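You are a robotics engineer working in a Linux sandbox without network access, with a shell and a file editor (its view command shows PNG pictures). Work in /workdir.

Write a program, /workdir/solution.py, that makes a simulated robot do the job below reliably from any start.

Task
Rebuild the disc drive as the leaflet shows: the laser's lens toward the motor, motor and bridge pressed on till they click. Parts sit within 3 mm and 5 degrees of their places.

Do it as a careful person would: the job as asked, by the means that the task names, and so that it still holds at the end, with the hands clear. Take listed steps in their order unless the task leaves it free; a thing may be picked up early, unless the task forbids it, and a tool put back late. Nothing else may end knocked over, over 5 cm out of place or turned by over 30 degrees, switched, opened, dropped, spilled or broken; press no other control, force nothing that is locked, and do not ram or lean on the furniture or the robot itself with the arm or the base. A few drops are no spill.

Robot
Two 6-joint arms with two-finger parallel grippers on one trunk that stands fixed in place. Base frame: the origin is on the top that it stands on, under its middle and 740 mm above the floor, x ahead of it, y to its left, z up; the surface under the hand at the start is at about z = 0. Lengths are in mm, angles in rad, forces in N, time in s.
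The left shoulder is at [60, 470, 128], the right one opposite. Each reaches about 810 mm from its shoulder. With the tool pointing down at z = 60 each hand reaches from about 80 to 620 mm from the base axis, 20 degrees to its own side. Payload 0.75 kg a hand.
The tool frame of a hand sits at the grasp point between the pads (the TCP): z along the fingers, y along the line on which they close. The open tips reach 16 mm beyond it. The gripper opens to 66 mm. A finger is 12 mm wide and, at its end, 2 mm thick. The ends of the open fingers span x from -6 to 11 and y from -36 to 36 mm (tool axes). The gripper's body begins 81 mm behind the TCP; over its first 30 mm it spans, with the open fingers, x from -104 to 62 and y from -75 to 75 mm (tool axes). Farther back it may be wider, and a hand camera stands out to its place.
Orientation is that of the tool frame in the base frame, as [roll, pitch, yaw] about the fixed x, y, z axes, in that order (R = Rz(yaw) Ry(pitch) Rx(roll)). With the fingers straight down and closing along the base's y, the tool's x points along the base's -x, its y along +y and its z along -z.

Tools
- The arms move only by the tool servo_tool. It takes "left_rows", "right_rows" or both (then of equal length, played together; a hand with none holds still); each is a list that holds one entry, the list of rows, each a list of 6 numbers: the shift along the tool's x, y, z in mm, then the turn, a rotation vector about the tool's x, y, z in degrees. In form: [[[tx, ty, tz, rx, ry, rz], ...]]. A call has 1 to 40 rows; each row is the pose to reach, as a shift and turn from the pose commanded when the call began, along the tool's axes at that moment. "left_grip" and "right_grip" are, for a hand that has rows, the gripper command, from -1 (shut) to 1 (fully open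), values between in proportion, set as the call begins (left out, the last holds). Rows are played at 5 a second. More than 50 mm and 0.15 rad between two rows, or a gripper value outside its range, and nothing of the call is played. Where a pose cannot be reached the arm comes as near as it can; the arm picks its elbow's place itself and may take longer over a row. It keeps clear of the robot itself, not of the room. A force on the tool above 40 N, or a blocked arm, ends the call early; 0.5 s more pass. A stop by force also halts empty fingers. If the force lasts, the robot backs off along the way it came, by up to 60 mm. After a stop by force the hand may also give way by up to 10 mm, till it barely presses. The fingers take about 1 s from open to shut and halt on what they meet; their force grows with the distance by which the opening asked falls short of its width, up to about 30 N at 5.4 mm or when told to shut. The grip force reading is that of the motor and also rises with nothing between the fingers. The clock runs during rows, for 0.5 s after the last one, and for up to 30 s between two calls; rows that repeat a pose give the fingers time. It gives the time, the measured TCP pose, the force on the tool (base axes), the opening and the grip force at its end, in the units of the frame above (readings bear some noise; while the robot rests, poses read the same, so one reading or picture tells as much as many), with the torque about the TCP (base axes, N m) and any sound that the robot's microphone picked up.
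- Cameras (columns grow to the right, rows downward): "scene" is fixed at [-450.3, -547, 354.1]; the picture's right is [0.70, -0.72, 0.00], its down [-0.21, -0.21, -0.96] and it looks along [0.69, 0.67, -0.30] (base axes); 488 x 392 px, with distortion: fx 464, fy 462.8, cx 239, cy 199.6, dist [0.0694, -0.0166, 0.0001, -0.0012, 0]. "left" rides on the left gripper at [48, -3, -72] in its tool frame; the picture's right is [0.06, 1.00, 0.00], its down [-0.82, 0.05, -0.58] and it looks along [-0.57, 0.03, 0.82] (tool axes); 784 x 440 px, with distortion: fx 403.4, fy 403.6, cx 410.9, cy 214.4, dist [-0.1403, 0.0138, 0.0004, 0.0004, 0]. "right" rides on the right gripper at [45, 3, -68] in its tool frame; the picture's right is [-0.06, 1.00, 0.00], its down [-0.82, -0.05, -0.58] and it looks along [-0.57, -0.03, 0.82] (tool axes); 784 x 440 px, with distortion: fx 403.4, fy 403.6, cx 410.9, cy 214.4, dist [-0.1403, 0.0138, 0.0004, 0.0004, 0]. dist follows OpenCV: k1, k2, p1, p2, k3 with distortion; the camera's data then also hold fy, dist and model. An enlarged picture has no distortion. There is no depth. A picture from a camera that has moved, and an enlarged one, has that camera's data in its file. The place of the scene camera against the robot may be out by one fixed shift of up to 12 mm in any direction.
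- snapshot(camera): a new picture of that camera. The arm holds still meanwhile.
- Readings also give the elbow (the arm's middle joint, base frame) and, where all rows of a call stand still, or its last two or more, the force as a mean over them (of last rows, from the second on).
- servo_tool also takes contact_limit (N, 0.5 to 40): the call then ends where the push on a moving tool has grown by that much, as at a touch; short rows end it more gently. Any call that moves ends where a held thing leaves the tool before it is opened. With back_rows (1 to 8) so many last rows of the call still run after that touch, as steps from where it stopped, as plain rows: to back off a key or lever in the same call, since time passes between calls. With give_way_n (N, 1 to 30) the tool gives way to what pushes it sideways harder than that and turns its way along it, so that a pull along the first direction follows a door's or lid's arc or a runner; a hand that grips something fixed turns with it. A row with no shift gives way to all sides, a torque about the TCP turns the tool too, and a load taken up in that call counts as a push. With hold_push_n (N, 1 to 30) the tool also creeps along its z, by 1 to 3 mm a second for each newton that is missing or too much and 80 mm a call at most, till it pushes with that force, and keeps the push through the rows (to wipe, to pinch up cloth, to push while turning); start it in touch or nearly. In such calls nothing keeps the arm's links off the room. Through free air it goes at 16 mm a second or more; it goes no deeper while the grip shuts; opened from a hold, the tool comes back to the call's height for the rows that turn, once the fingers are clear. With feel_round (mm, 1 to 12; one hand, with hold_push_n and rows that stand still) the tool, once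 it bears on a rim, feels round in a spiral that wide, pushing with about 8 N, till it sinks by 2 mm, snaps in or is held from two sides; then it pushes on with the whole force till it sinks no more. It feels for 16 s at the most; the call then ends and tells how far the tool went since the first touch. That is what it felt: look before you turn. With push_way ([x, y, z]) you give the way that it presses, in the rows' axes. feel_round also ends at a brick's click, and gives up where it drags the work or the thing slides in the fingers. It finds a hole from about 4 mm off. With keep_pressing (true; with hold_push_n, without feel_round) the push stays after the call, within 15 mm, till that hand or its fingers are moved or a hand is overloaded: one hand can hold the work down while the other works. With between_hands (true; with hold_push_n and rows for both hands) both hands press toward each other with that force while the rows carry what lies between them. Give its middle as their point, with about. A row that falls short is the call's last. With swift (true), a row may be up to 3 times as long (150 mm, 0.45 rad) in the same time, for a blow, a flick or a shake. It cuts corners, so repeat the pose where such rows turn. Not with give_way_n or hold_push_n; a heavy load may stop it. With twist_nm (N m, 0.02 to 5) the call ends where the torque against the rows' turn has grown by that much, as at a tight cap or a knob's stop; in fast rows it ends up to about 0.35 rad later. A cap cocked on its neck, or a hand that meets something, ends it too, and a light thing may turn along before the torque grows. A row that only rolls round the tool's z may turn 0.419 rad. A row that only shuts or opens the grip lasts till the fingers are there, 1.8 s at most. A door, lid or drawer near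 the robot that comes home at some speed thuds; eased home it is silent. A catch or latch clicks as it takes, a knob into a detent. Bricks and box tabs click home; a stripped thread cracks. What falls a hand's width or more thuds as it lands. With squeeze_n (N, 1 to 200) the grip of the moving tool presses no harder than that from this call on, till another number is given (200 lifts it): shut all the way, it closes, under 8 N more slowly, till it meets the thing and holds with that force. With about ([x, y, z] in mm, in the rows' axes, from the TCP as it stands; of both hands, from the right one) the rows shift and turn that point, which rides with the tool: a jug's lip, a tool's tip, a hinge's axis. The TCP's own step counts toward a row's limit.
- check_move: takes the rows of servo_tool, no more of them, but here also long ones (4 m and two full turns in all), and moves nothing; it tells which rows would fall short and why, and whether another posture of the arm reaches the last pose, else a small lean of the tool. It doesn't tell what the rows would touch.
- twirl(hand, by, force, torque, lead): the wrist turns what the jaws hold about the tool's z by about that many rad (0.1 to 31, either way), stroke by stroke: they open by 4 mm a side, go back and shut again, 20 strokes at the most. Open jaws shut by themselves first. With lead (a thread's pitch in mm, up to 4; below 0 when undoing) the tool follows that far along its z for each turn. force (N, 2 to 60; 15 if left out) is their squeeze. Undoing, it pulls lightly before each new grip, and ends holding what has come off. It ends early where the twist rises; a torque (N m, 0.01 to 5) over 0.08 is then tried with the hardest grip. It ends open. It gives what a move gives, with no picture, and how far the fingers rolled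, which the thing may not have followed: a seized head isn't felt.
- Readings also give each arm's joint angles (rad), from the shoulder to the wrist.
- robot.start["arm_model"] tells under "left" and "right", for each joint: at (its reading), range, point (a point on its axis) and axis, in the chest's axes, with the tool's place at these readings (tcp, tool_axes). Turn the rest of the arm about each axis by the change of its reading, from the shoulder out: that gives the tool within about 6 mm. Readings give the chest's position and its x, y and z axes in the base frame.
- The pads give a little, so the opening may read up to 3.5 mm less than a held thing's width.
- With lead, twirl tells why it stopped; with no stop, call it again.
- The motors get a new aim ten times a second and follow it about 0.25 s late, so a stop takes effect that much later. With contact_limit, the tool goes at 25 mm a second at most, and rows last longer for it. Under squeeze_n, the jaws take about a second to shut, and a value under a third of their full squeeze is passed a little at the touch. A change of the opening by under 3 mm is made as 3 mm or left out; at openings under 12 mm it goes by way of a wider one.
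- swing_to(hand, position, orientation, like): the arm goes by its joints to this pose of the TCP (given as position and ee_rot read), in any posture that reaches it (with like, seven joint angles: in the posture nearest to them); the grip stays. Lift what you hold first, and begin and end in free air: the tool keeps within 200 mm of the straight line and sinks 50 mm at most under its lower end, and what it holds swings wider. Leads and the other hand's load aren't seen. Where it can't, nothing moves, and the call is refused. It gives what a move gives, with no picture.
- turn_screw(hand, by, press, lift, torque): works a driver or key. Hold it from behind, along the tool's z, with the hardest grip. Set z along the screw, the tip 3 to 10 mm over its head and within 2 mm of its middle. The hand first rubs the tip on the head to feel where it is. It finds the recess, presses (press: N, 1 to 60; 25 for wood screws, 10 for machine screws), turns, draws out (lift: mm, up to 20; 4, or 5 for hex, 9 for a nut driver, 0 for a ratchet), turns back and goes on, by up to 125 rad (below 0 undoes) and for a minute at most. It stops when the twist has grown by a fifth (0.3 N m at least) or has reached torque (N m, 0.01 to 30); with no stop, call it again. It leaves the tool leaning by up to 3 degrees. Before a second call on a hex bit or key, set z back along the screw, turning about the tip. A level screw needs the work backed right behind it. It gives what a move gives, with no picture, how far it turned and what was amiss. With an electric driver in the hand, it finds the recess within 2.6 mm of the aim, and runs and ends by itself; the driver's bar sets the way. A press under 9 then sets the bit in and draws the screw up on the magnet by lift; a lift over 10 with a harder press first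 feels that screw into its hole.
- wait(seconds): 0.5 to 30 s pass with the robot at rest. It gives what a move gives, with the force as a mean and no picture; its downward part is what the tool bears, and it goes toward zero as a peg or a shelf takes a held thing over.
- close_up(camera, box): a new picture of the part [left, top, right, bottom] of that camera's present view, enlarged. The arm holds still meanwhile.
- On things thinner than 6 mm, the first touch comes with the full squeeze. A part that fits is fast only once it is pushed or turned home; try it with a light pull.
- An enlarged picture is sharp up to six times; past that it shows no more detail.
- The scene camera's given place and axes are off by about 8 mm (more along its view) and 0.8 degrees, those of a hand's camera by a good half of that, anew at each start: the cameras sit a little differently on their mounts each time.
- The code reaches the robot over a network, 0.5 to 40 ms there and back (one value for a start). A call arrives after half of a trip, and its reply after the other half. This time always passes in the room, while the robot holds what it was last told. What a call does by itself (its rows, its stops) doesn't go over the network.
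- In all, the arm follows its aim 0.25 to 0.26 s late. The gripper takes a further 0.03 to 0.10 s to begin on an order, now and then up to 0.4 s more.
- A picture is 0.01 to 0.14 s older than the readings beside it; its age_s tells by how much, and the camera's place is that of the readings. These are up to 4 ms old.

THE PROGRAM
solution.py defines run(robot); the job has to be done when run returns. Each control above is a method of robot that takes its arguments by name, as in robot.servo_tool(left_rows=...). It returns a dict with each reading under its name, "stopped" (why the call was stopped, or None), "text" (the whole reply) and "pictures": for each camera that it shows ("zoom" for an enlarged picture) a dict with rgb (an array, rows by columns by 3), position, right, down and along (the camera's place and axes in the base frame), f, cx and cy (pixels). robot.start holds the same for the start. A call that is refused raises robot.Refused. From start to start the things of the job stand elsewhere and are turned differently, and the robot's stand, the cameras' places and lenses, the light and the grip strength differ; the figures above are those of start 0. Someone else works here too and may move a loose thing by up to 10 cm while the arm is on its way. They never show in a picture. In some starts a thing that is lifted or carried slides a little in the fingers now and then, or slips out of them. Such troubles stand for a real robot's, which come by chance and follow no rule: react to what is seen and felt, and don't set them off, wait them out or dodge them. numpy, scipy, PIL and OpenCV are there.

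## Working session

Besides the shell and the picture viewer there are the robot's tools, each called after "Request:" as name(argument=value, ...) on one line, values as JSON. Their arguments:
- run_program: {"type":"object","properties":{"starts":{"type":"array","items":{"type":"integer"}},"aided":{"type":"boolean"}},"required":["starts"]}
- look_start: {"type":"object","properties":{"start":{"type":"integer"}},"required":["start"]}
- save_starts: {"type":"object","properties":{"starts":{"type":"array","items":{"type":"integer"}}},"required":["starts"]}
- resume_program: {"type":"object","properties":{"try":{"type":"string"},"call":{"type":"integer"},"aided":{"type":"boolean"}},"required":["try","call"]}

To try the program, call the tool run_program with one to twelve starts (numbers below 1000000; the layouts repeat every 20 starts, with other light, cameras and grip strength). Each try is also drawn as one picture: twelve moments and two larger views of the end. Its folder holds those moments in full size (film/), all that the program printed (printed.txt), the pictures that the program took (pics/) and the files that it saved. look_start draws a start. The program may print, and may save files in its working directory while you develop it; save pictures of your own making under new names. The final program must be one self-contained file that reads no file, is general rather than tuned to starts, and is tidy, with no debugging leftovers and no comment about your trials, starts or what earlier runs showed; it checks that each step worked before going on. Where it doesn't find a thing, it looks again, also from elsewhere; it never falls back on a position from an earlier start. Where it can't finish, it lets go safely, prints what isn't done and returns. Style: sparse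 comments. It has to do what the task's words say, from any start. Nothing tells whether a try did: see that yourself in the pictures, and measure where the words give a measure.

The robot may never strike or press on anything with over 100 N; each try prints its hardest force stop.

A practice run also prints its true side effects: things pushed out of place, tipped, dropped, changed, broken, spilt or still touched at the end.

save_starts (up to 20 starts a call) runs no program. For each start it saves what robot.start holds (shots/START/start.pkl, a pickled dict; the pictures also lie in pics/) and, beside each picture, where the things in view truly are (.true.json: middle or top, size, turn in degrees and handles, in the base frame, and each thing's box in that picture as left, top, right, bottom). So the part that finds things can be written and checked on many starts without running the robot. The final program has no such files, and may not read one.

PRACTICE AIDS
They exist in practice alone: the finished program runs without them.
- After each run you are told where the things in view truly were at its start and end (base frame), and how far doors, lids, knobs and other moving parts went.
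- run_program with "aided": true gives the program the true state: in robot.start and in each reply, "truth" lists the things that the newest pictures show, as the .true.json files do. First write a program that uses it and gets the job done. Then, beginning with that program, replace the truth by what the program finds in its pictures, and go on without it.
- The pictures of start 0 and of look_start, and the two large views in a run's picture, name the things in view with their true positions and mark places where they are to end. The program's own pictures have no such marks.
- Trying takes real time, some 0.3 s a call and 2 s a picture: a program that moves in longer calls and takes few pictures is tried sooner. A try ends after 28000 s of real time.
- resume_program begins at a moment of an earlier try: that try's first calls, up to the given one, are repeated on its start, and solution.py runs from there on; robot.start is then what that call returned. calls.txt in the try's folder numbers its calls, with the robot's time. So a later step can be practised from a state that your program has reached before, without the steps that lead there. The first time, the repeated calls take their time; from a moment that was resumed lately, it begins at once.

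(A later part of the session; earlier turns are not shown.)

View /workdir/view/a.png

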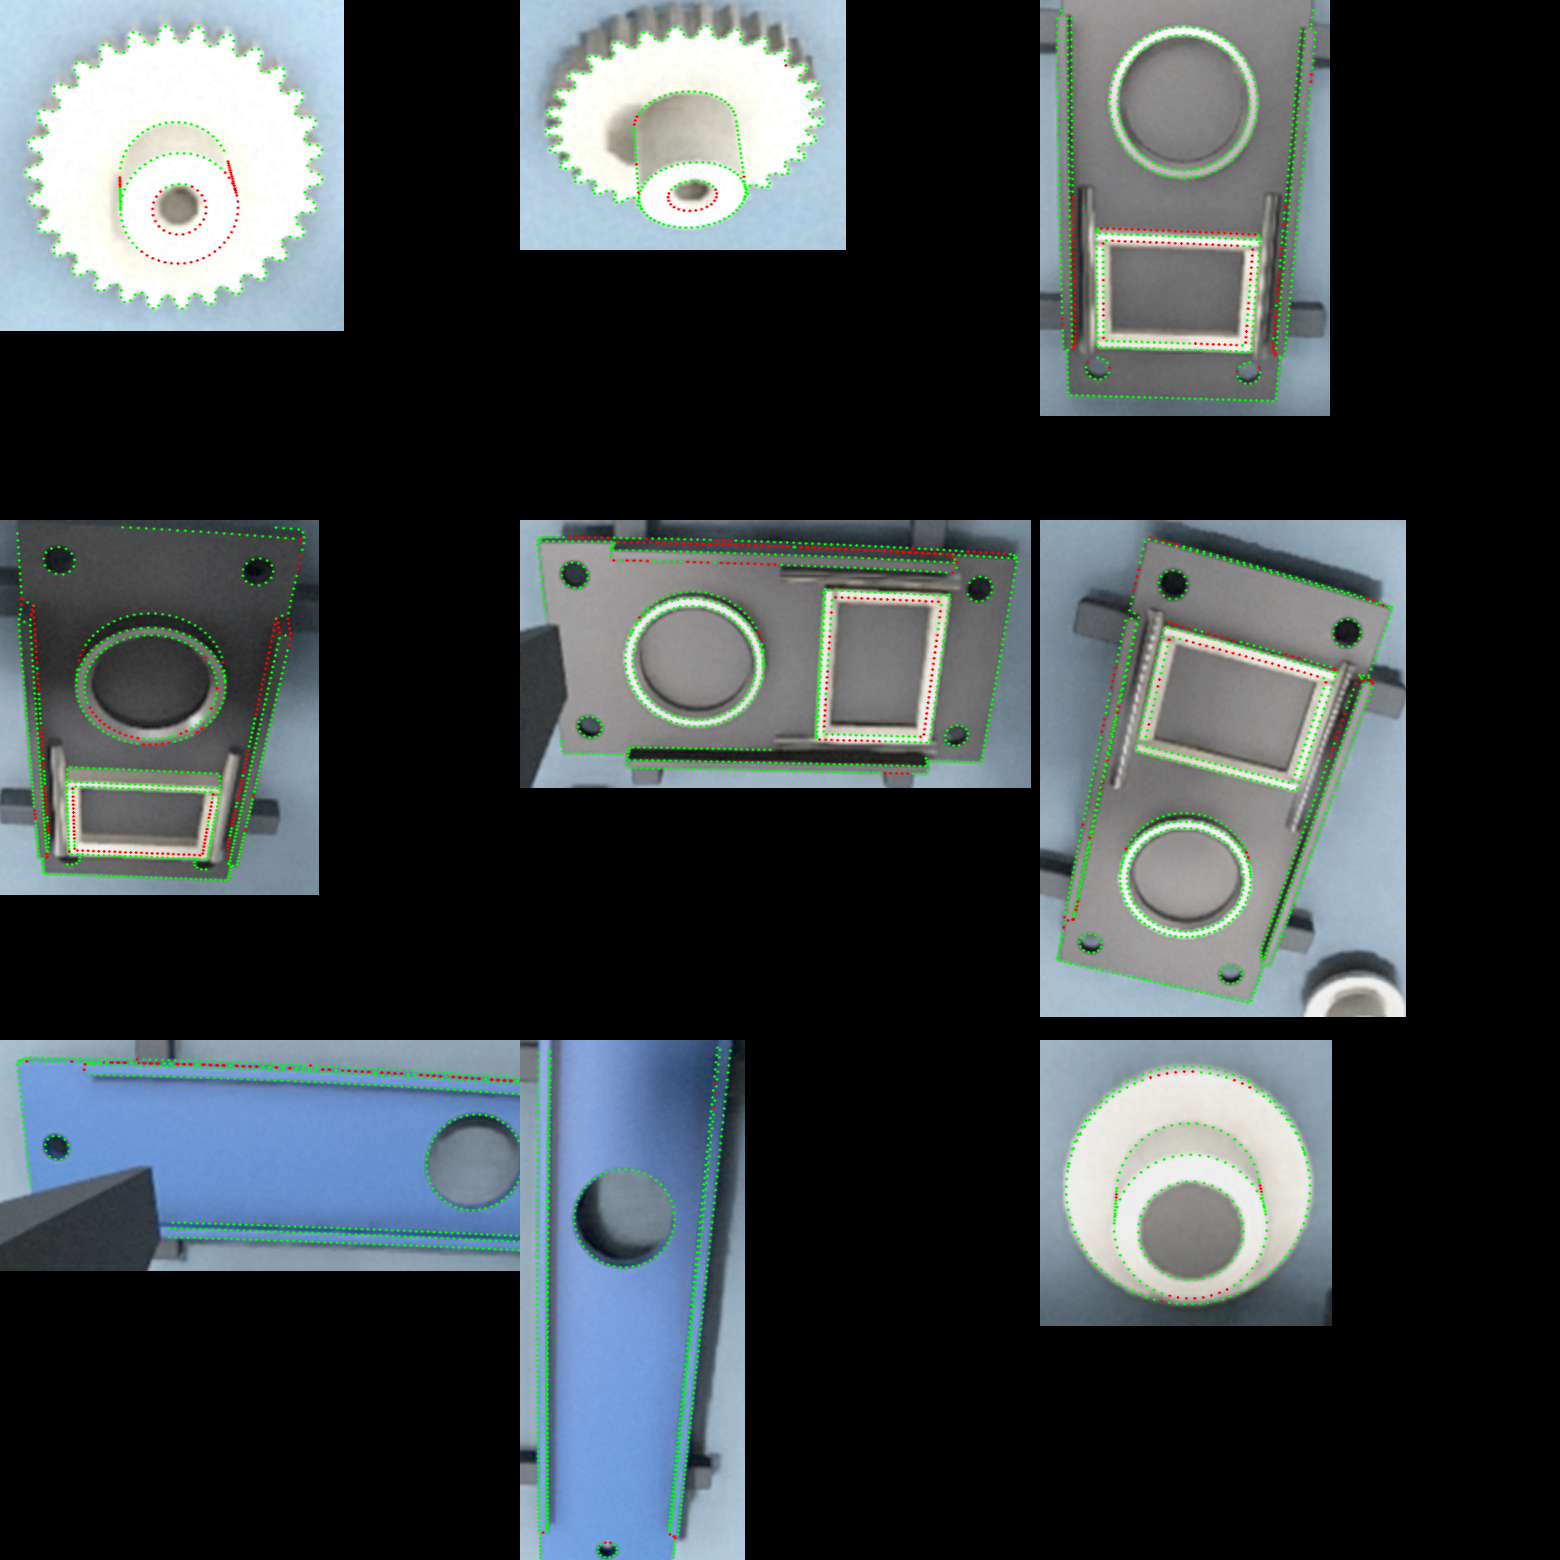

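```bash
cd /workdir && ls -la . src dev runs && wc -l src/*.py && cat src/a_vision.py
```

```text
.:
total 60
drwxr-xr-x  9 agent agent  4096 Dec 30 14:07 .
drwxr-xr-x 22 root  root   4096 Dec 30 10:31 ..
drwxr-xr-x  3 agent agent  4096 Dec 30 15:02 dev
drwxr-xr-x  2 agent agent  4096 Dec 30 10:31 pics
drwxr-xr-x  9 agent agent  4096 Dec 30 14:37 runs
drwxr-xr-x 22 agent agent  4096 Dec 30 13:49 shots
-rw-r--r--  1 agent agent 23292 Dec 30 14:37 solution.py
drwxr-xr-x  2 agent agent  4096 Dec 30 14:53 src
drwxr-xr-x  3 agent agent  4096 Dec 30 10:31 start0
drwxr-xr-x  2 agent agent  4096 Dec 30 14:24 view

dev:
total 96
drwxr-xr-x 3 agent agent  4096 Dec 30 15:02 .
drwxr-xr-x 9 agent agent  4096 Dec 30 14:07 ..
-rw-r--r-- 1 agent agent  1944 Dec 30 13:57 base.py
-rw-r--r-- 1 agent agent   525 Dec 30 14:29 build.py
-rw-r--r-- 1 agent agent  2745 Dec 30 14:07 bundle.py
-rw-r--r-- 1 agent agent  4911 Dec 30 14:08 ch_fit.pkl
-rw-r--r-- 1 agent agent  3206 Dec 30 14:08 ch_init.pkl
-rw-r--r-- 1 agent agent  2372 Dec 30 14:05 data.py
-rw-r--r-- 1 agent agent 14635 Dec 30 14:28 fing3.pkl
-rw-r--r-- 1 agent agent  1764 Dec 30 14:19 kin.py
-rw-r--r-- 1 agent agent  1681 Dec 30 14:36 lagfit.py
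-rw-r--r-- 1 agent agent  1081 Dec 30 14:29 logged.py
-rw-r--r-- 1 agent agent   787 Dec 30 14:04 mont.py
drwxr-xr-x 2 agent agent  4096 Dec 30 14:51 old
-rw-r--r-- 1 agent agent  1568 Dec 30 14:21 parts.pkl
-rw-r--r-- 1 agent agent  1010 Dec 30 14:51 replay.py
-rw-r--r-- 1 agent agent  1018 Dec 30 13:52 survey.py
-rw-r--r-- 1 agent agent   847 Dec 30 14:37 t_arm.py
-rw-r--r-- 1 agent agent   449 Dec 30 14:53 t_see.py
-rw-r--r-- 1 agent agent   806 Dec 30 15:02 t_see2.py

runs:
total 36
drwxr-xr-x 9 agent agent 4096 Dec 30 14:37 .
drwxr-xr-x 9 agent agent 4096 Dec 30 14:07 ..
drwxr-xr-x 3 agent agent 4096 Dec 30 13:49 002_start1
drwxr-xr-x 4 agent agent 4096 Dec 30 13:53 003_start3
drwxr-xr-x 4 agent agent 4096 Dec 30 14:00 004_start3
drwxr-xr-x 4 agent agent 4096 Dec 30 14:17 005_start3
drwxr-xr-x 4 agent agent 4096 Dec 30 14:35 006_start3
drwxr-xr-x 4 agent agent 4096 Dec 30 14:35 006_start8
drwxr-xr-x 4 agent agent 4096 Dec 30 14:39 007_start21

src:
total 68
drwxr-xr-x 2 agent agent  4096 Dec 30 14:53 .
drwxr-xr-x 9 agent agent  4096 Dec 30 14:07 ..
-rw-r--r-- 1 agent agent 18344 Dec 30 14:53 a_vision.py
-rw-r--r-- 1 agent agent  5448 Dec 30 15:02 b_parts.py
-rw-r--r-- 1 agent agent  8084 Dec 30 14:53 c_arm.py
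-rw-r--r-- 1 agent agent 10066 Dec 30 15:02 d_hand.py
-rw-r--r-- 1 agent agent  8845 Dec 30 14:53 e_world.py
  412 src/a_vision.py
  100 src/b_parts.py
  171 src/c_arm.py
  207 src/d_hand.py
  165 src/e_world.py
 1055 total
import numpy as np
import cv2
from scipy.spatial.transform import Rotation

UP = np.array([0.0, 0.0, 1.0])


# ---------------------------------------------------------------- poses

def pose(R=None, p=(0, 0, 0)):
    T = np.eye(4)
    if R is not None:
        T[:3, :3] = R
    T[:3, 3] = p
    return T


def inv(T):
    return pose(T[:3, :3].T, -T[:3, :3].T @ T[:3, 3])


def rot(vector):
    return cv2.Rodrigues(np.asarray(vector, float))[0]


def rotvec(R):
    v = np.array([R[2, 1] - R[1, 2], R[0, 2] - R[2, 0], R[1, 0] - R[0, 1]]) / 2
    sine = np.sqrt(v @ v)
    return v * np.arctan2(sine, (R[0, 0] + R[1, 1] + R[2, 2] - 1) / 2) / (sine + 1e-15)


def spin(degrees):
    return rot(UP * np.radians(degrees))


def apply(T, P):
    return np.asarray(P, float) @ T[:3, :3].T + T[:3, 3]


def unit(v):
    return v / (np.linalg.norm(v, axis=-1, keepdims=True) + 1e-12)


def moved(T, x):
    """T shifted by x[:3] and turned by x[3:] about its own origin, in the outer axes."""
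    return pose(rot(x[3:]) @ T[:3, :3], T[:3, 3] + x[:3])


def raised(T, dz):
    return pose(T[:3, :3], T[:3, 3] + dz * UP)


def tilt(T):
    return np.degrees(np.arccos(np.clip(T[2, 2], -1, 1)))


def gap(A, B):
    """The x for which moved(B, x) is A."""
    return np.r_[A[:3, 3] - B[:3, 3], rotvec(A[:3, :3] @ B[:3, :3].T)]


def jacobian(f, x, h=1e-4):
    y = f(x)
    return np.array([(f(x + h * e) - y) / h for e in np.eye(len(x))]).T


# ---------------------------------------------------------------- colours

BOARD, TABLE, WHITE, GREY, DARK, YELLOW, BRASS, ORANGE, RED, BLUE, GREEN = range(11)

# Mean and spread of log(R/G), log(B/G) and of the log brightness against the board's.
HUES = np.array([
    [-0.21, 0.13, -0.10, 0.06, 0.06, 0.45], [-0.22, -0.15, -0.55, 0.06, 0.07, 0.45],
    [0.01, -0.04, 0.20, 0.06, 0.08, 0.28], [-0.01, 0.00, -0.50, 0.06, 0.07, 0.30],
    [-0.02, 0.00, -1.45, 0.08, 0.09, 0.45], [0.19, -1.25, -0.10, 0.09, 0.35, 0.45],
    [0.17, -0.55, -0.85, 0.12, 0.22, 0.45], [0.65, -1.10, 0.10, 0.18, 0.38, 0.40],
    [0.95, -0.08, -0.30, 0.30, 0.14, 0.50], [-0.55, 0.52, -0.10, 0.20, 0.14, 0.50],
    [-0.85, -0.45, -0.60, 0.22, 0.12, 0.50]], np.float32)

# What a paint may also look like in shade or glare.
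LOOKS = np.eye(len(HUES), dtype=np.float32)
LOOKS[WHITE, GREY] = 0.6
LOOKS[GREY, [WHITE, DARK]] = 0.7, 0.8
LOOKS[DARK, GREY] = 0.6
LOOKS[YELLOW, BRASS] = 0.5
LOOKS[BRASS, [YELLOW, ORANGE, DARK]] = 0.6, 0.5, 0.4


def chroma(rgb):
    v = np.log(rgb.astype(np.float32) + 6)
    return np.stack([v[..., 0] - v[..., 1], v[..., 2] - v[..., 1], v.max(-1)], -1)


# ---------------------------------------------------------------- shapes

class Shape:
    """Solids, and the edges that they show.

    solids: boxes (x0, x1, y0, y1, z0, z1, paint) and upright cylinders (x, y, radius, z0, z1, paint);
    blanks: solids whose edges are not used; rings: level circles (x, y, radius, z); lines: pairs of points.
    """

    def __init__(self, solids=(), blanks=(), rings=(), lines=(), step=2.0):
        boxes, rounds = ([s for s in list(solids) + list(blanks) if len(s) == n] for n in (7, 6))
        self.boxes = np.array(boxes, float).reshape(-1, 7)[:, :6]
        self.rounds = np.array(rounds, float).reshape(-1, 6)[:, :5]
        self.paint = np.array([s[-1] for s in boxes + rounds], int)
        self.drums = [s[:5] for s in solids if len(s) == 6]
        self.step = step
        self.parts = []
        axes = np.eye(3)
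        for ends in [np.reshape(s[:6], (3, 2)).astype(float) for s in solids if len(s) == 7]:
            for k in range(3):
                i, j = (k + 1) % 3, (k + 2) % 3
                for a in (0, 1):
                    for b in (0, 1):
                        p = axes[i] * ends[i, a] + axes[j] * ends[j, b]
                        self._line(p + axes[k] * ends[k, 0], p + axes[k] * ends[k, 1],
                                   axes[i] * (2 * a - 1), axes[j] * (2 * b - 1))
        for x, y, r, z0, z1 in self.drums:
            self._circle(x, y, r, z1, UP, True)
            self._circle(x, y, r, z0, -UP, True)
        for x, y, r, z in rings:
            self._circle(x, y, r, z, UP if z > 0 else -UP, False)
        for a, b in lines:
            self._line(np.array(a, float), np.array(b, float), UP, -UP)
        self.points, self.tangents, self.face_a, self.face_b = [np.vstack(c) for c in zip(*self.parts)]
        cloud = [self.points]
        for x, y, r, z0, z1 in self.rounds:
            t = np.linspace(0, 2 * np.pi, int(2 * r) + 6, endpoint=False)
            cloud += [np.c_[x + r * np.cos(t), y + r * np.sin(t), z + 0 * t] for z in np.linspace(z0, z1, int((z1 - z0) / 4) + 2)]
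            cloud += [np.c_[x + k * np.cos(t), y + k * np.sin(t), z1 + 0 * t] for k in np.arange(r - 3, 6, -3)]
        self.cloud = np.vstack(cloud)
        self.centre = (self.cloud.min(0) + self.cloud.max(0)) / 2
        self.radius = np.linalg.norm(self.cloud - self.centre, axis=1).max()

    def _spread(self, length, least=1):
        n = max(least, int(length / self.step + 0.37))
        return ((np.arange(n) + 0.5) / n)[:, None]

    def _line(self, a, b, face_a, face_b):
        length = np.linalg.norm(b - a)
        if length > 1.3 * self.step:
            P = a + self._spread(length) * (b - a)
            self.parts.append([P] + [np.tile(v, (len(P), 1)) for v in (unit(b - a), face_a, face_b)])

    def _circle(self, x, y, r, z, face, solid):
        t = 2 * np.pi * self._spread(2 * np.pi * r, 8)
        out = np.hstack([np.cos(t), np.sin(t), 0 * t])
        flat = np.tile(face, (len(t), 1))
        self.parts.append([[x, y, z] + r * out, np.cross(UP, out), flat, out if solid else flat])

    def edges(self, eye):
        """Edge points, their directions, and which of them face the eye."""
        P, D = [self.points], [self.tangents]
        to_eye = unit(eye - self.points)
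        facing = [np.maximum((to_eye * self.face_a).sum(1), (to_eye * self.face_b).sum(1)) > 0.03]
        for x, y, r, z0, z1 in self.drums:
            d = eye[:2] - [x, y]
            half = np.arccos(min(1.0, r / (np.hypot(*d) + 1e-9)))
            z = z0 + self._spread(z1 - z0) * (z1 - z0)
            steep = np.hypot(*d) > r + 0.15 * abs(eye[2] - z1) and z1 - z0 > self.step
            for a in np.arctan2(d[1], d[0]) + np.array([-half, half]):
                P.append([x + r * np.cos(a), y + r * np.sin(a), 0] + z * UP)
                D.append(np.tile(UP, (len(z), 1)))
                facing.append(np.full(len(z), steep))
        return np.vstack(P), np.vstack(D), np.concatenate(facing)

    def _entries(self, P, d, grow=0.0):
        """For each ray P + t d and each solid, grown by so much, the first t >= 0 inside it, or infinity."""
        P, d = P.reshape(-1, 1, 3), d.reshape(-1, 1, 3)
        d = np.where(np.abs(d) < 1e-6, 1e-6, d)
        a = (self.boxes[:, 0::2] - grow - P) / d
        b = (self.boxes[:, 1::2] + grow - P) / d
        near, far = np.minimum(a, b).max(2), np.maximum(a, b).min(2)
        o = P[..., :2] - self.rounds[:, :2]
        a, b = (d[..., :2] ** 2).sum(2), (o * d[..., :2]).sum(2)
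        half = np.sqrt(np.maximum(b * b - a * ((o * o).sum(2) - (self.rounds[:, 2] + grow) ** 2), 0))
        u = (self.rounds[:, 3] - grow - P[..., 2]) / d[..., 2]
        v = (self.rounds[:, 4] + grow - P[..., 2]) / d[..., 2]
        near = np.maximum(np.hstack([near, np.maximum((-b - half) / a, np.minimum(u, v))]), 0)
        far = np.hstack([far, np.minimum((-b + half) / a, np.maximum(u, v))])
        return np.where(near < far, near, np.inf)

    def hides(self, P, eye, grow=-0.08):
        return (self._entries(P, eye - P, grow) < 1).any(1)

    def cast(self, P, d):
        """The paint that each ray meets first (or -1), and how far along."""
        t = self._entries(P, d)
        return np.where(np.isfinite(t).any(1), self.paint[t.argmin(1)], -1), t.min(1)


# ---------------------------------------------------------------- pictures

class Picture:
    def __init__(self, data):
        self.rgb = np.ascontiguousarray(data["rgb"])
        self.height, self.width = self.rgb.shape[:2]
        self.f = float(data["f"])
        self.K = np.array([[self.f, 0, data["cx"]], [0, data.get("fy", self.f), data["cy"]], [0, 0, 1]])
        self.dist = np.array(data.get("dist", np.zeros(5)), float)
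        axes = np.array([data["right"], data["down"], data["along"]], float).T
        self.given = pose(Rotation.from_matrix(axes).as_matrix(), data["position"])
        self.covered = np.zeros((self.height, self.width), bool)
        self.tone = cv2.GaussianBlur(np.sqrt(self.rgb.astype(np.float32) + 20) * 20, (0, 0), 0.7)
        self._slopes = None
        self.cast = np.float32([0, 0, 5.2])

    def project(self, P):
        z = np.maximum(P[..., 2], 1.0)
        x, y = P[..., 0] / z, P[..., 1] / z
        k1, k2, p1, p2 = self.dist[:4]
        r2 = x * x + y * y
        g = 1 + k1 * np.minimum(r2, 2.5) + k2 * np.minimum(r2, 2.5) ** 2
        u = x * g + 2 * p1 * x * y + p2 * (r2 + 2 * x * x)
        v = y * g + p1 * (r2 + 2 * y * y) + 2 * p2 * x * y
        return np.stack([u * self.K[0, 0] + self.K[0, 2], v * self.K[1, 1] + self.K[1, 2]], -1)

    def rays(self, uv):
        uv = np.asarray(uv, float).reshape(-1, 1, 2)
        xy = cv2.undistortPointsIter(uv, self.K, self.dist, None, None, (cv2.TERM_CRITERIA_COUNT, 12, 0))[:, 0]
        return np.c_[xy, np.ones(len(xy))]

    def shows(self, P, margin=3):
        """Which points (camera frame) lie in the picture and not behind the fingers."""
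        uv = self.project(P)
        ok = (P[:, 2] > 20) & (uv > margin).all(1) & (uv < [self.width - 1 - margin, self.height - 1 - margin]).all(1)
        u, v = np.round(uv[ok]).astype(int).T
        ok[ok] = ~self.covered[v, u]
        return ok

    def sample(self, image, uv):
        uv = uv.astype(np.float32)
        return cv2.remap(image, uv[..., 0], uv[..., 1], cv2.INTER_LINEAR, borderMode=cv2.BORDER_REPLICATE)

    def balance(self, cast):
        """Takes the colour cast and the exposure from the board and the table."""
        F = chroma(cv2.blur(self.rgb, (3, 3))[::5, ::5][~self.covered[::5, ::5]])
        self.cast = cast
        for width in (0.11, 0.06):
            offsets = [F - HUES[k, :3] - [0, 0, 0.1] for k in (BOARD, TABLE)]
            near = np.vstack([o[(np.hypot(*(o - self.cast)[:, :2].T) < width) & (o[:, 2] > 4.3)] for o in offsets])
            if len(near) > 300:
                self.cast = np.median(near, axis=0).astype(np.float32)

    def paints(self, P):
        """How well the picture shows each paint at a grid of points (camera frame)."""
        F = chroma(self.sample(self.rgb, self.project(P))) - self.cast
        p = (1 + (((F[..., None, :] - HUES[:, :3]) / HUES[:, 3:]) ** 2).sum(-1) / 6) ** -4.5
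        p /= p.sum(-1, keepdims=True)
        return p @ LOOKS.T * self.shows(P.reshape(-1, 3), 1).reshape(*P.shape[:2], 1)

    def slopes(self):
        """The colour structure tensor (xx, xy, yy)."""
        if self._slopes is None:
            soft = cv2.GaussianBlur(self.tone, (0, 0), 0.6)
            gx, gy = (cv2.Sobel(soft, cv2.CV_32F, *d) / 8 for d in ((1, 0), (0, 1)))
            self._slopes = np.dstack([(gx * gx).sum(2), (gx * gy).sum(2), (gy * gy).sum(2)])
        return self._slopes


class Outline:
    """The edges of a shape that a picture should show, with the shape at T in the camera frame."""

    def __init__(self, picture, shape, T, others=()):
        self.picture = picture
        eye = inv(T)[:3, 3]
        P, D, ok = shape.edges(eye)
        C = apply(T, P)
        ok &= picture.shows(C)
        ok &= np.abs((D * unit(eye - P)).sum(1)) < 0.97
        ok[ok] = ~shape.hides(P[ok], eye)
        for other, at, grow in others:
            back = inv(at)
            ok[ok] = ~other.hides(apply(back, C[ok]), back[:3, 3], grow)
        self.index = np.flatnonzero(ok)
        self.P, self.D = P[ok], D[ok]

    def drawn(self, T):
        """Pixel places and unit normals."""
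        uv = self.picture.project(apply(T, self.P))
        along = unit(self.picture.project(apply(T, self.P + 0.1 * self.D)) - uv)
        return uv, along[:, ::-1] * [-1, 1]

    def seek(self, T, reach, keep=4):
        """Finds the strongest image edges within reach (pixels) across each edge point."""
        pic = self.picture
        uv, normal = self.drawn(T)
        along = normal[:, ::-1] * [-1, 1]
        s = np.arange(-reach - 1.5, reach + 1.6, 0.5)
        line = uv[:, None] + s[None, :, None] * normal[:, None]
        tone = sum(pic.sample(pic.tone, line + k * along[:, None]) for k in (-1.6, 0, 1.6)) / 3
        g = np.linalg.norm(tone[:, 3:] - tone[:, :-3], axis=2) / 1.5
        s = (s[3:] + s[:-3]) / 2
        a, b, c = g[:, :-2], g[:, 1:-1], g[:, 2:]
        strength = np.where((b > a) & (b >= c), b, 0)
        at = s[1:-1] + 0.25 * (a - c) / np.minimum(a - 2 * b + c, -1e-6)
        best = np.argsort(-strength, axis=1)[:, :keep]
        strength, at = np.take_along_axis(strength, best, 1), np.take_along_axis(at, best, 1)
        at = np.where(strength > 0, at, 0)
        self.weight = np.clip((strength - 3.0) / 7.0, 0, 1)
        found = uv[:, None] + at[..., None] * normal[:, None]
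        self.found = pic.rays(found).reshape(len(uv), -1, 3)[..., :2]
        C = apply(T, self.P)
        D = self.D @ T[:3, :3].T
        flat = unit(D[:, :2] - C[:, :2] / C[:, 2:] * D[:, 2:])
        self.normal = flat[:, ::-1] * [-1, 1]

    def misfit(self, T, scale):
        """Residuals (pixels), weights and the Jacobian against moved(T, x)."""
        C = apply(T, self.P)
        xy = C[:, :2] / C[:, 2:]
        f = self.picture.f
        r = f * ((xy[:, None] - self.found) * self.normal[:, None]).sum(2)
        w = self.weight * np.maximum(1 - (r / scale) ** 2, 0) ** 2
        pick = np.argmax(w, axis=1)[:, None]
        r, w = np.take_along_axis(r, pick, 1)[:, 0], np.take_along_axis(w, pick, 1)[:, 0]
        J = f * np.c_[self.normal, -(self.normal * xy).sum(1)] / C[:, 2:]
        return r, w, np.hstack([J, np.cross(C - T[:3, 3], J)])

    def slide(self, T, reach, count=3):
        """The best few shifts (pixels) of the whole outline, with their scores."""
        uv, n = self.drawn(T)
        uv, n = uv[::1 + len(uv) // 350], n[::1 + len(n) // 350]
        stride = 1.0 if reach < 25 else 2.0
        s = np.arange(-reach, reach + 0.1, stride)
        shifts = np.stack(np.meshgrid(s, s), -1).reshape(-1, 2)
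        S = self.picture.sample(self.picture.slopes(), uv[:, None] + shifts[None])
        nx, ny = n[:, :1].astype(np.float32), n[:, 1:].astype(np.float32)
        across = S[..., 0] * nx * nx + 2 * S[..., 1] * nx * ny + S[..., 2] * ny * ny
        total = S[..., 0] + S[..., 2] + 1e-3
        score = (across / (total + 50) * (across / total) ** 3).mean(0).reshape(len(s), len(s))
        peaks = np.flatnonzero(score >= cv2.dilate(score, np.ones((3, 3), np.uint8)))
        peaks = peaks[np.argsort(-score.ravel()[peaks])[:count]]
        return [(shifts[k], score.ravel()[k]) for k in peaks]


class Fit:
    def __init__(self, T, score, count, information):
        self.T, self.score, self.count, self.information = T, score, count, information


NO_FIT = Fit(np.eye(4), 0.0, 0, np.zeros((6, 6)))


def belief(shift, turn):
    """Information matrix for a doubt of so many mm and degrees."""
    return np.diag(1 / np.r_[np.broadcast_to(shift, 3), np.radians(np.broadcast_to(turn, 3))] ** 2)


def turned(information, R):
    both = np.kron(np.eye(2), R[:3, :3])
    return both @ information @ both.T


def match(picture, shape, poses, reach):
    """Slides each pose (camera frame) across the line of sight to where the colours fit best.
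    Gives (score, pose) pairs, the best first."""
    step = min(shape.radius / 9, 4.0)
    centre = apply(poses[0], shape.centre)
    u = unit(np.cross([0, 1, 0], centre))
    v = unit(np.cross(centre, u))
    inner, extra = int(shape.radius / step + 3.5), int(np.ceil(reach / step))
    s = np.arange(-inner - extra, inner + extra + 1) * step
    grid = centre + s[None, :, None] * u + s[:, None, None] * v
    paints = np.unique(shape.paint)
    seen = np.ascontiguousarray(picture.paints(grid)[..., paints], np.float32)
    window = grid[extra:len(s) - extra, extra:len(s) - extra]
    found = []
    for T in poses:
        shift = apply(T, shape.centre) - centre
        paint = shape.cast(inv(T)[:3, 3], (window + shift) @ T[:3, :3])[0].reshape(window.shape[:2])
        rim = (cv2.dilate(np.uint8(paint >= 0), np.ones((5, 5))) > 0) & (paint < 0)
        masks = paint[..., None] == paints
        area = masks.sum((0, 1))
        share = np.sqrt(area) / (np.sqrt(area).sum() + 1e-9)
        kernel = share * (masks / np.maximum(area, 1) - rim[..., None] / max(rim.sum(), 1))
        _, score, _, (i, j) = cv2.minMaxLoc(cv2.matchTemplate(seen, np.float32(kernel), cv2.TM_CCORR))
        found.append((score, pose(T[:3, :3], T[:3, 3] - shift + step * ((i - extra) * u + (j - extra) * v))))
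    return sorted(found, key=lambda pair: -pair[0])


def refine(picture, shape, T, guess, prior, others=(), scales=(5, 3, 1.8)):
    """Pulls the shape's pose onto the picture's edges; prior is the information in the guess."""
    for scale in scales:
        outline = Outline(picture, shape, T, others)
        if len(outline.P) < 12:
            return NO_FIT
        outline.seek(T, scale + 2)
        noise = max(1.0, len(outline.P) / 150) * (scale / 3) ** 2
        for _ in range(5):
            r, w, J = outline.misfit(T, scale)
            H = J.T @ (J * w[:, None]) / noise
            T = moved(T, -np.linalg.solve(H + prior, J.T @ (w * r) / noise + prior @ gap(T, guess)))
    r, w, J = outline.misfit(T, scales[-1])
    return Fit(T, float(w.mean()), len(w), H)


def locate(picture, shape, guess, prior, reach=12, others=(), tries=3):
    """Like refine, for a guess that may be off by reach pixels."""
    outline = Outline(picture, shape, guess, others)
    if len(outline.P) < 12:
        return NO_FIT
    depth = np.median(apply(guess, outline.P)[:, 2])
    best = NO_FIT
    for shift, _ in outline.slide(guess, reach, tries):
        T = moved(guess, np.r_[shift * depth / picture.f, 0, 0, 0, 0])
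        fit = refine(picture, shape, T, guess, prior, others)
        if fit.score > best.score:
            best = fit
    return best
```

```bash
cd /workdir && cat src/b_parts.py src/c_arm.py
```

```text
from a_vision import *

# ---------------------------------------------------------------- the drive
# The bench frame lies on the table under the middle of the chassis, x toward the leaflet.
# A part's own frame lies in the middle of its underside, with the bench's axes once it is fitted.

FLOOR, STANDS, DECK_LEVEL, TOWER_TOP = 11.3, 16.0, 23.2, 50.0
POSTS = [(48, 42), (-48, 42), (48, 2), (-48, 2)]
PINS = {"small gear": (-15.5, -46), "large gear": (-46, -46)}
SIDES = (-1, 1)


def span(side, a, b):
    return sorted((side * a, side * b))


def loop(corners):
    return list(zip(corners, corners[1:] + corners[:1]))


def oblong(x0, x1, y0, y1, z):
    return loop([(x0, y0, z), (x1, y0, z), (x1, y1, z), (x0, y1, z)])


def chassis_shape(with_board):
    solids = [(-75, 75, -85, 85, 8, FLOOR, GREY), (73, 75, -85, 85, FLOOR, 20, DARK), (-75, -72, -85, 85, 8, 24, DARK),
              (24, 68, -78, -24, FLOOR, 12.8, GREEN), (48, -58, 9.9, 12.8, 25.5, GREY)]
    rings = []
    for s in SIDES:
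        solids += [(-72, 75, *span(s, 83, 85), FLOOR, 20, DARK), (-31.8, -8.2, *span(s, 72.5, 82.9), FLOOR, TOWER_TOP, DARK),
                   (-20, s * 77.6, 2.4, TOWER_TOP, 57.4, DARK)]
        rings += [(-20, s * 77.6, 1, 59)]
        for t in SIDES:
            solids += [(*span(t, 75.6, 83.7), *span(s, 50, 93.7), 8, 14, DARK), (*span(t, 45, 75.6), *span(s, 85.6, 93.7), 8, 14, DARK)]
    solids += [(x, y, 2.45, FLOOR, 30, GREY) for x, y in POSTS] + [(x, y, 1.9, FLOOR, 23.3, GREY) for x, y in PINS.values()]
    rings += [(x, y, 1, 32) for x, y in POSTS] + [(x, y, 0.8, 25.3) for x, y in PINS.values()]
    if with_board:
        solids += [(-150, 150, -340, 340, 0, 8, BOARD), (-50, 139, 14.5, 8, 15.5, DARK)]
        solids += [(x - 4, x + 4, 195, 265, 8, STANDS, DARK) for x in (-84, -16)] + [(56, 114, y - 4, y + 4, 8, STANDS, DARK) for y in (168, 272)]
    return Shape(solids, rings=rings)


def gear_shape(teeth, root, tip, paint):
    corners = [(spin(360 * k / teeth) @ [r, y, 5]).tolist() for k in range(teeth)
               for r, y in ((root, -1.15), (tip, -0.55), (tip, 0.55), (root, 1.15))]
    return Shape([(0, 0, 7, 5, 17, paint)], [(0, 0, root + 0.5, 0, 4.9, paint)], [(0, 0, 3.2, 17)], loop(corners), 0.8)


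CHASSIS, BENCH = chassis_shape(False), chassis_shape(True)


class Kind:
    """A sort of part. grips: (direction of closing in degrees, width); tips: fingertip heights to try;
    period: the turn after which it looks the same (0 if it is round); size: its radius seen from above."""

    def __init__(self, name, shape, size, grips, tips, period=0, count=1, squeeze=200):
        self.name, self.shape, self.size = name, shape, size
        self.grips, self.tips, self.period, self.count, self.squeeze = grips, tips, period, count, squeeze
        self.round = period < 90
        self.large = size > 25


DAMPER = Kind("damper", Shape([(0, 0, 7, 0, 12, YELLOW)], rings=[(0, 0, 3.75, 12), (0, 0, 3.75, 0)], step=0.8),
              8, [(0, 14)], (3.5, 5.5), count=4, squeeze=12)
SMALL_GEAR = Kind("small gear", gear_shape(18, 10.5, 12.5, RED), 12, [(0, 14)], (8.5, 10.5), period=20)
LARGE_GEAR = Kind("large gear", gear_shape(30, 17, 19, WHITE), 18, [(0, 14)], (8.5, 10.5), period=12)
DECK = Kind("deck", Shape(
    [(-56, 56, -28, 28, 0, 3.75, DARK), (10.5, 39.8, -19.6, 19.6, 3.75, 8.8, DARK), (-20, 0, 16.6, 3.75, 8.8, DARK)]
    + [(-38, 40, *span(s, 25.7, 28), 3.75, 10.6, DARK) for s in SIDES],
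    [(0, 44, *span(s, 20.3, 23.8), 5, 9, DARK) for s in SIDES],
    [(s * 48, t * 20, 3.1, 3.75) for s in SIDES for t in SIDES] + [(-20, 0, 14.8, 8.8)],
    oblong(12.2, 38, -18, 18, 8.8), 1.5), 28, [(90, 56)], (1.0, 3.5), period=360)
MOTOR = Kind("motor", Shape([(0, 0, 12.7, 0, 13.9, BRASS), (0, 0, 13.5, 13.9, 16.9, DARK), (0, 0, 7.25, 16.9, 18.9, DARK)], step=1),
             14, [(0, 27)], (8.0, 10.0))
LASER = Kind("laser block", Shape(
    [(-11, 11, -16, 16, 0, 14.3, GREY)], [(2.9, 10.6, -13.35, 13.35, 14.3, 14.6, ORANGE), (-5.1, 0, 4.5, 14.3, 15.2, BLUE)],
    [(-5.1, 0, 4.6, 15.3)], oblong(2.9, 10.6, -13.35, 13.35, 14.7), 1), 15, [(0, 22), (90, 32)], (7.5, 9.0), period=360)
BRIDGE = Kind("bridge", Shape(
    [(-20, 20, -85, 85, 0, 6.1, BLUE)] + [(*span(s, 17.8, 20), -68, 68, 6.1, 10.6, BLUE) for s in SIDES],
    rings=[(0, 22, 11.75, 6.1), (0, 77.5, 2.9, 6.1), (0, -77.5, 2.9, 6.1)], step=1.5), 26, [(0, 40)], (1.0, 3.5), period=360)
CLAMP = Kind("disc clamp", Shape(
    [(0, 0, 11, 0, 5.9, WHITE), (0, 0, 15, 5.9, 8.3, WHITE), (0, 0, 8.8, 8.3, 19.7, WHITE)], [(0, 0, 6, 19.7, 20.5, DARK)],
    [(0, 0, 6, 20.6)], step=1), 15, [(0, 17.6)], (11.5, 13.5))
KINDS = [DAMPER, SMALL_GEAR, LARGE_GEAR, DECK, MOTOR, LASER, BRIDGE, CLAMP]


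class Seat:
    """Where a part goes. depth: how far it sinks from first touch; clicks: it has to be pressed home."""

    def __init__(self, kind, place, depth, clicks=False):
        self.kind, self.T, self.depth, self.clicks = kind, pose(p=place), depth, clicks
        self.part = None


def leaflet_steps():
    return [Seat(DAMPER, (x, y, FLOOR), 20.7) for x, y in POSTS] + [
        Seat(SMALL_GEAR, (*PINS["small gear"], FLOOR), 14), Seat(LARGE_GEAR, (*PINS["large gear"], FLOOR), 14),
        Seat(DECK, (0, 22, DECK_LEVEL), 9), Seat(MOTOR, (-20, 22, DECK_LEVEL + 3.75), 5, clicks=True),
        Seat(LASER, (25, 22, DECK_LEVEL + 3.75), 5), Seat(BRIDGE, (-20, 0, TOWER_TOP), 9, clicks=True),
        Seat(CLAMP, (-20, 22, TOWER_TOP + 0.2), 6)]
from a_vision import *

# ---------------------------------------------------------------- arms

UPPER_ARM, FOREARM, HAND = np.array([59.5, 0.0, 300.0]), 300.0, 199.7
LOWEST = np.array([-3.0, -1.7, 0.55, -2.0, 0.25, -2.98])
HIGHEST = np.array([3.0, 1.16, 2.95, 2.0, 2.14, 2.98])
SCATTER = np.array([1.2, 2.0, 3.0, 2.0, 2.5, 3.0]) * 1e-3
SLACK = np.array([1.5, 4.0, 7.0, 0.0, 0.0, 0.0]) * 1e-3
LEEWAY = np.array([0.45, 0.45, 1.5, 0.02, 0.02, 0.01])


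def about_y(a):
    c, s = np.cos(a), np.sin(a)
    return np.array([[c, 0, s], [0, 1, 0], [-s, 0, c]])


def about_z(a):
    c, s = np.cos(a), np.sin(a)
    return np.array([[c, -s, 0], [s, c, 0], [0, 0, 1]])


def downward(yaw, lean=0.0):
    """Fingers down, the camera looking toward yaw, the tips leaning that way (degrees)."""
    return spin(yaw) @ about_y(-np.radians(lean)) @ np.diag([-1.0, 1.0, -1.0])


def levers(q):
    """The loads on the shoulder and the elbow, about 1 at full stretch."""
    outer = np.sin(q[1] + q[2])
    return (UPPER_ARM @ [np.cos(q[1]), 0, np.sin(q[1])] + FOREARM * outer) / 500, outer


class Arm:
    """One arm, in the coordinates of its own readings. Its commands lead each joint by that joint's friction."""

    def __init__(self, robot, side):
        self.robot, self.side = robot, side
        self.shoulder = np.array([60.0, 470.0 if side == "left" else -470.0, 128.0])
        self.take(robot.start)
        self.command = self.forward(self.q - [0, 0.010, 0.004, 0, 0, 0])
        self.way = np.zeros(6)
        self.band = np.zeros((6, 2))
        self.band_doubt = np.array([np.diag([4e-3, h]) ** 2 for h in (7e-4, 2.5e-3, 1.5e-3, 7e-4, 7e-4, 7e-4)])
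        self.sounds = ""

    def links(self, q):
        """The elbow, the wrist and the tool's pose."""
        R = about_z(q[0]) @ about_y(q[1])
        elbow = self.shoulder + R @ UPPER_ARM
        R = R @ about_y(q[2])
        wrist = elbow + FOREARM * R[:, 2]
        R = R @ about_z(q[3]) @ about_y(q[4]) @ about_z(q[5])
        return elbow, wrist, pose(R, wrist + HAND * R[:, 2])

    def forward(self, q):
        return self.links(q)[2]

    def joints(self, T):
        w = T[:3, 3] - HAND * T[:3, 2] - self.shoulder
        upper, d = np.linalg.norm(UPPER_ARM), np.linalg.norm(w)
        bend = np.arccos(np.clip((d * d - upper ** 2 - FOREARM ** 2) / (2 * upper * FOREARM), -1, 1))
        skew = np.arctan2(UPPER_ARM[0], UPPER_ARM[2])
        rise = np.arctan2(np.hypot(w[0], w[1]), w[2]) - np.arctan2(FOREARM * np.sin(bend), upper + FOREARM * np.cos(bend))
        waist = np.arctan2(w[1], w[0])
        R = (about_z(waist) @ about_y(rise + bend)).T @ T[:3, :3]
        return np.array([waist, rise - skew, bend + skew, np.arctan2(R[1, 2], R[0, 2]),
                         np.arccos(np.clip(R[2, 2], -1, 1)), np.arctan2(R[2, 1], -R[2, 0])])

    def lead(self, q):
        """How far the command has to be ahead of each joint: sag, and friction that grows with the load."""
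        inner, outer = levers(q)
        middle = np.array([0, -20 * inner, -9 * outer, 0, 0, 0]) * 1e-3 + self.band[:, 0]
        half = np.array([2.3, 13.5 * inner, 6.5 * outer, 1.5, 2.2, 1.5]) * 1e-3 + self.band[:, 1]
        return middle + self.way * np.maximum(half, 0)

    def take(self, reply):
        self.read = pose(Rotation.from_euler("xyz", reply[self.side + "_ee_rot"]).as_matrix(), reply[self.side + "_position"])
        self.q = self.joints(self.read)
        self.opening = reply[self.side + "_opening"]
        self.grip_force = reply[self.side + "_grasp_force"]
        self.force = np.array(reply[self.side + "_ft_force"])
        self.stopped = reply.get("stopped")

    def play(self, aims, **options):
        """Sends commanded poses as they are."""
        back = inv(self.command)
        rows = [np.r_[(back @ T)[:3, 3], np.degrees(rotvec(back @ T))].round(4).tolist() for T in aims]
        reply = self.robot.servo_tool(**{self.side + "_rows": [rows]}, **options)
        self.take(reply)
        self.command = self.read if self.stopped else aims[-1]
        self.sounds += "".join(line for line in reply["text"].lower().splitlines() if "sound" in line)
        return not self.stopped

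    def follow(self, path, learn=True, **options):
        """Goes through these joint places; True if nothing stopped it."""
        aims, q = [], self.q
        for goal in path:
            going = np.abs(goal - q) > 2.5e-4
            self.way = np.where(going, np.sign(goal - q), self.way)
            q = np.where(going, goal, q)
            aims.append(self.forward(q + self.lead(q)))
        aims = self._subdivided(aims)
        before = self.q
        for k in range(0, len(aims), 40):
            if not self.play(aims[k:k + 40], **options):
                return False
        if learn:
            self._learn(before, q)
        return True

    def _subdivided(self, aims):
        rows, last = [], self.command
        for T in aims:
            x = gap(T, last)
            n = 1 + int(max(np.linalg.norm(x[:3]) / 48, np.linalg.norm(x[3:]) / 0.145))
            rows += [moved(last, x * k / n) for k in range(1, n + 1)]
            last = T
        return rows

    def _learn(self, before, goal):
        """A small Kalman filter per joint for the middle and the half width of its dead band."""
        travel = np.linalg.norm(self.q - before)
        miss = goal - self.q
        for j in range(6):
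            self.band_doubt[j] += np.diag([(0.008 * travel) ** 2 + 7e-4 ** 2, (0.001 * travel) ** 2 + 1e-4 ** 2])
            if abs(goal[j] - before[j]) > 2.5e-4:
                h = np.array([1.0, self.way[j]])
                gain = self.band_doubt[j] @ h / (h @ self.band_doubt[j] @ h + SCATTER[j] ** 2)
                self.band[j] += gain * np.clip(miss[j], -0.015, 0.015)
                self.band_doubt[j] -= np.outer(gain, h @ self.band_doubt[j])

    def route(self, stops, pace):
        """Joint places along straight lines through the stops, eased in and out; pace is in mm a row, for each leg."""
        knots = [self.read] + list(stops)
        Q = np.array([self.joints(T) for T in knots])
        P = np.array([T[:3, 3] for T in knots])
        rows = np.maximum(np.linalg.norm(np.diff(P, axis=0), axis=1) / pace, np.abs(np.diff(Q, axis=0)).max(1) / 0.12)
        marks = np.r_[0, np.cumsum(rows + 1e-6)]
        path, done = [], 0.0
        while done < marks[-1]:
            done = min(marks[-1], done + min(1.0, 0.35 + done, 0.15 + 0.5 * (marks[-1] - done)))
            T = self.forward([np.interp(done, marks, column) for column in Q.T])
            path.append(self.joints(pose(T[:3, :3], [np.interp(done, marks, column) for column in P.T])))
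        return path + path[-1:]

    def glide(self, stops, pace=35.0, **options):
        return self.follow(self.route(stops, pace), **options)

    def nudge(self, T, pace=4.0, **options):
        """A short move. Where it can, the wrist makes up for heavy joints that would have to turn back a little."""
        J = jacobian(lambda q: gap(self.forward(q), self.read), self.q) / LEEWAY[:, None]
        miss = J @ (self.joints(T) - self.q)
        free = np.ones(6, bool)
        for _ in range(3):
            step = np.zeros(6)
            step[free] = np.linalg.lstsq(J[:, free], miss, rcond=None)[0]
            free &= (step * self.way >= 0) | (np.abs(step) > SLACK)
        rows = 1 + int(np.linalg.norm(T[:3, 3] - self.read[:3, 3]) / pace)
        return self.follow([self.q + step * min(1, k / rows) for k in range(1, rows + 2)], **options)

    def settle(self, T, within=1.0, tries=3):
        """Nudges until the readings are within so many times the leeway of the pose."""
        for _ in range(tries):
            miss = gap(T, self.read) / LEEWAY
            if max(np.hypot(*miss[:2]), np.abs(miss[2:]).max()) < within or not self.nudge(T):
                break

    def grip(self, opening, rows=6, **options):
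        """Sets the fingers (mm; 0 shuts them) while the arm holds still."""
        return self.play([self.command] * rows, **{self.side + "_grip": float(np.clip(opening / 33 - 1, -1, 1))}, **options)
```

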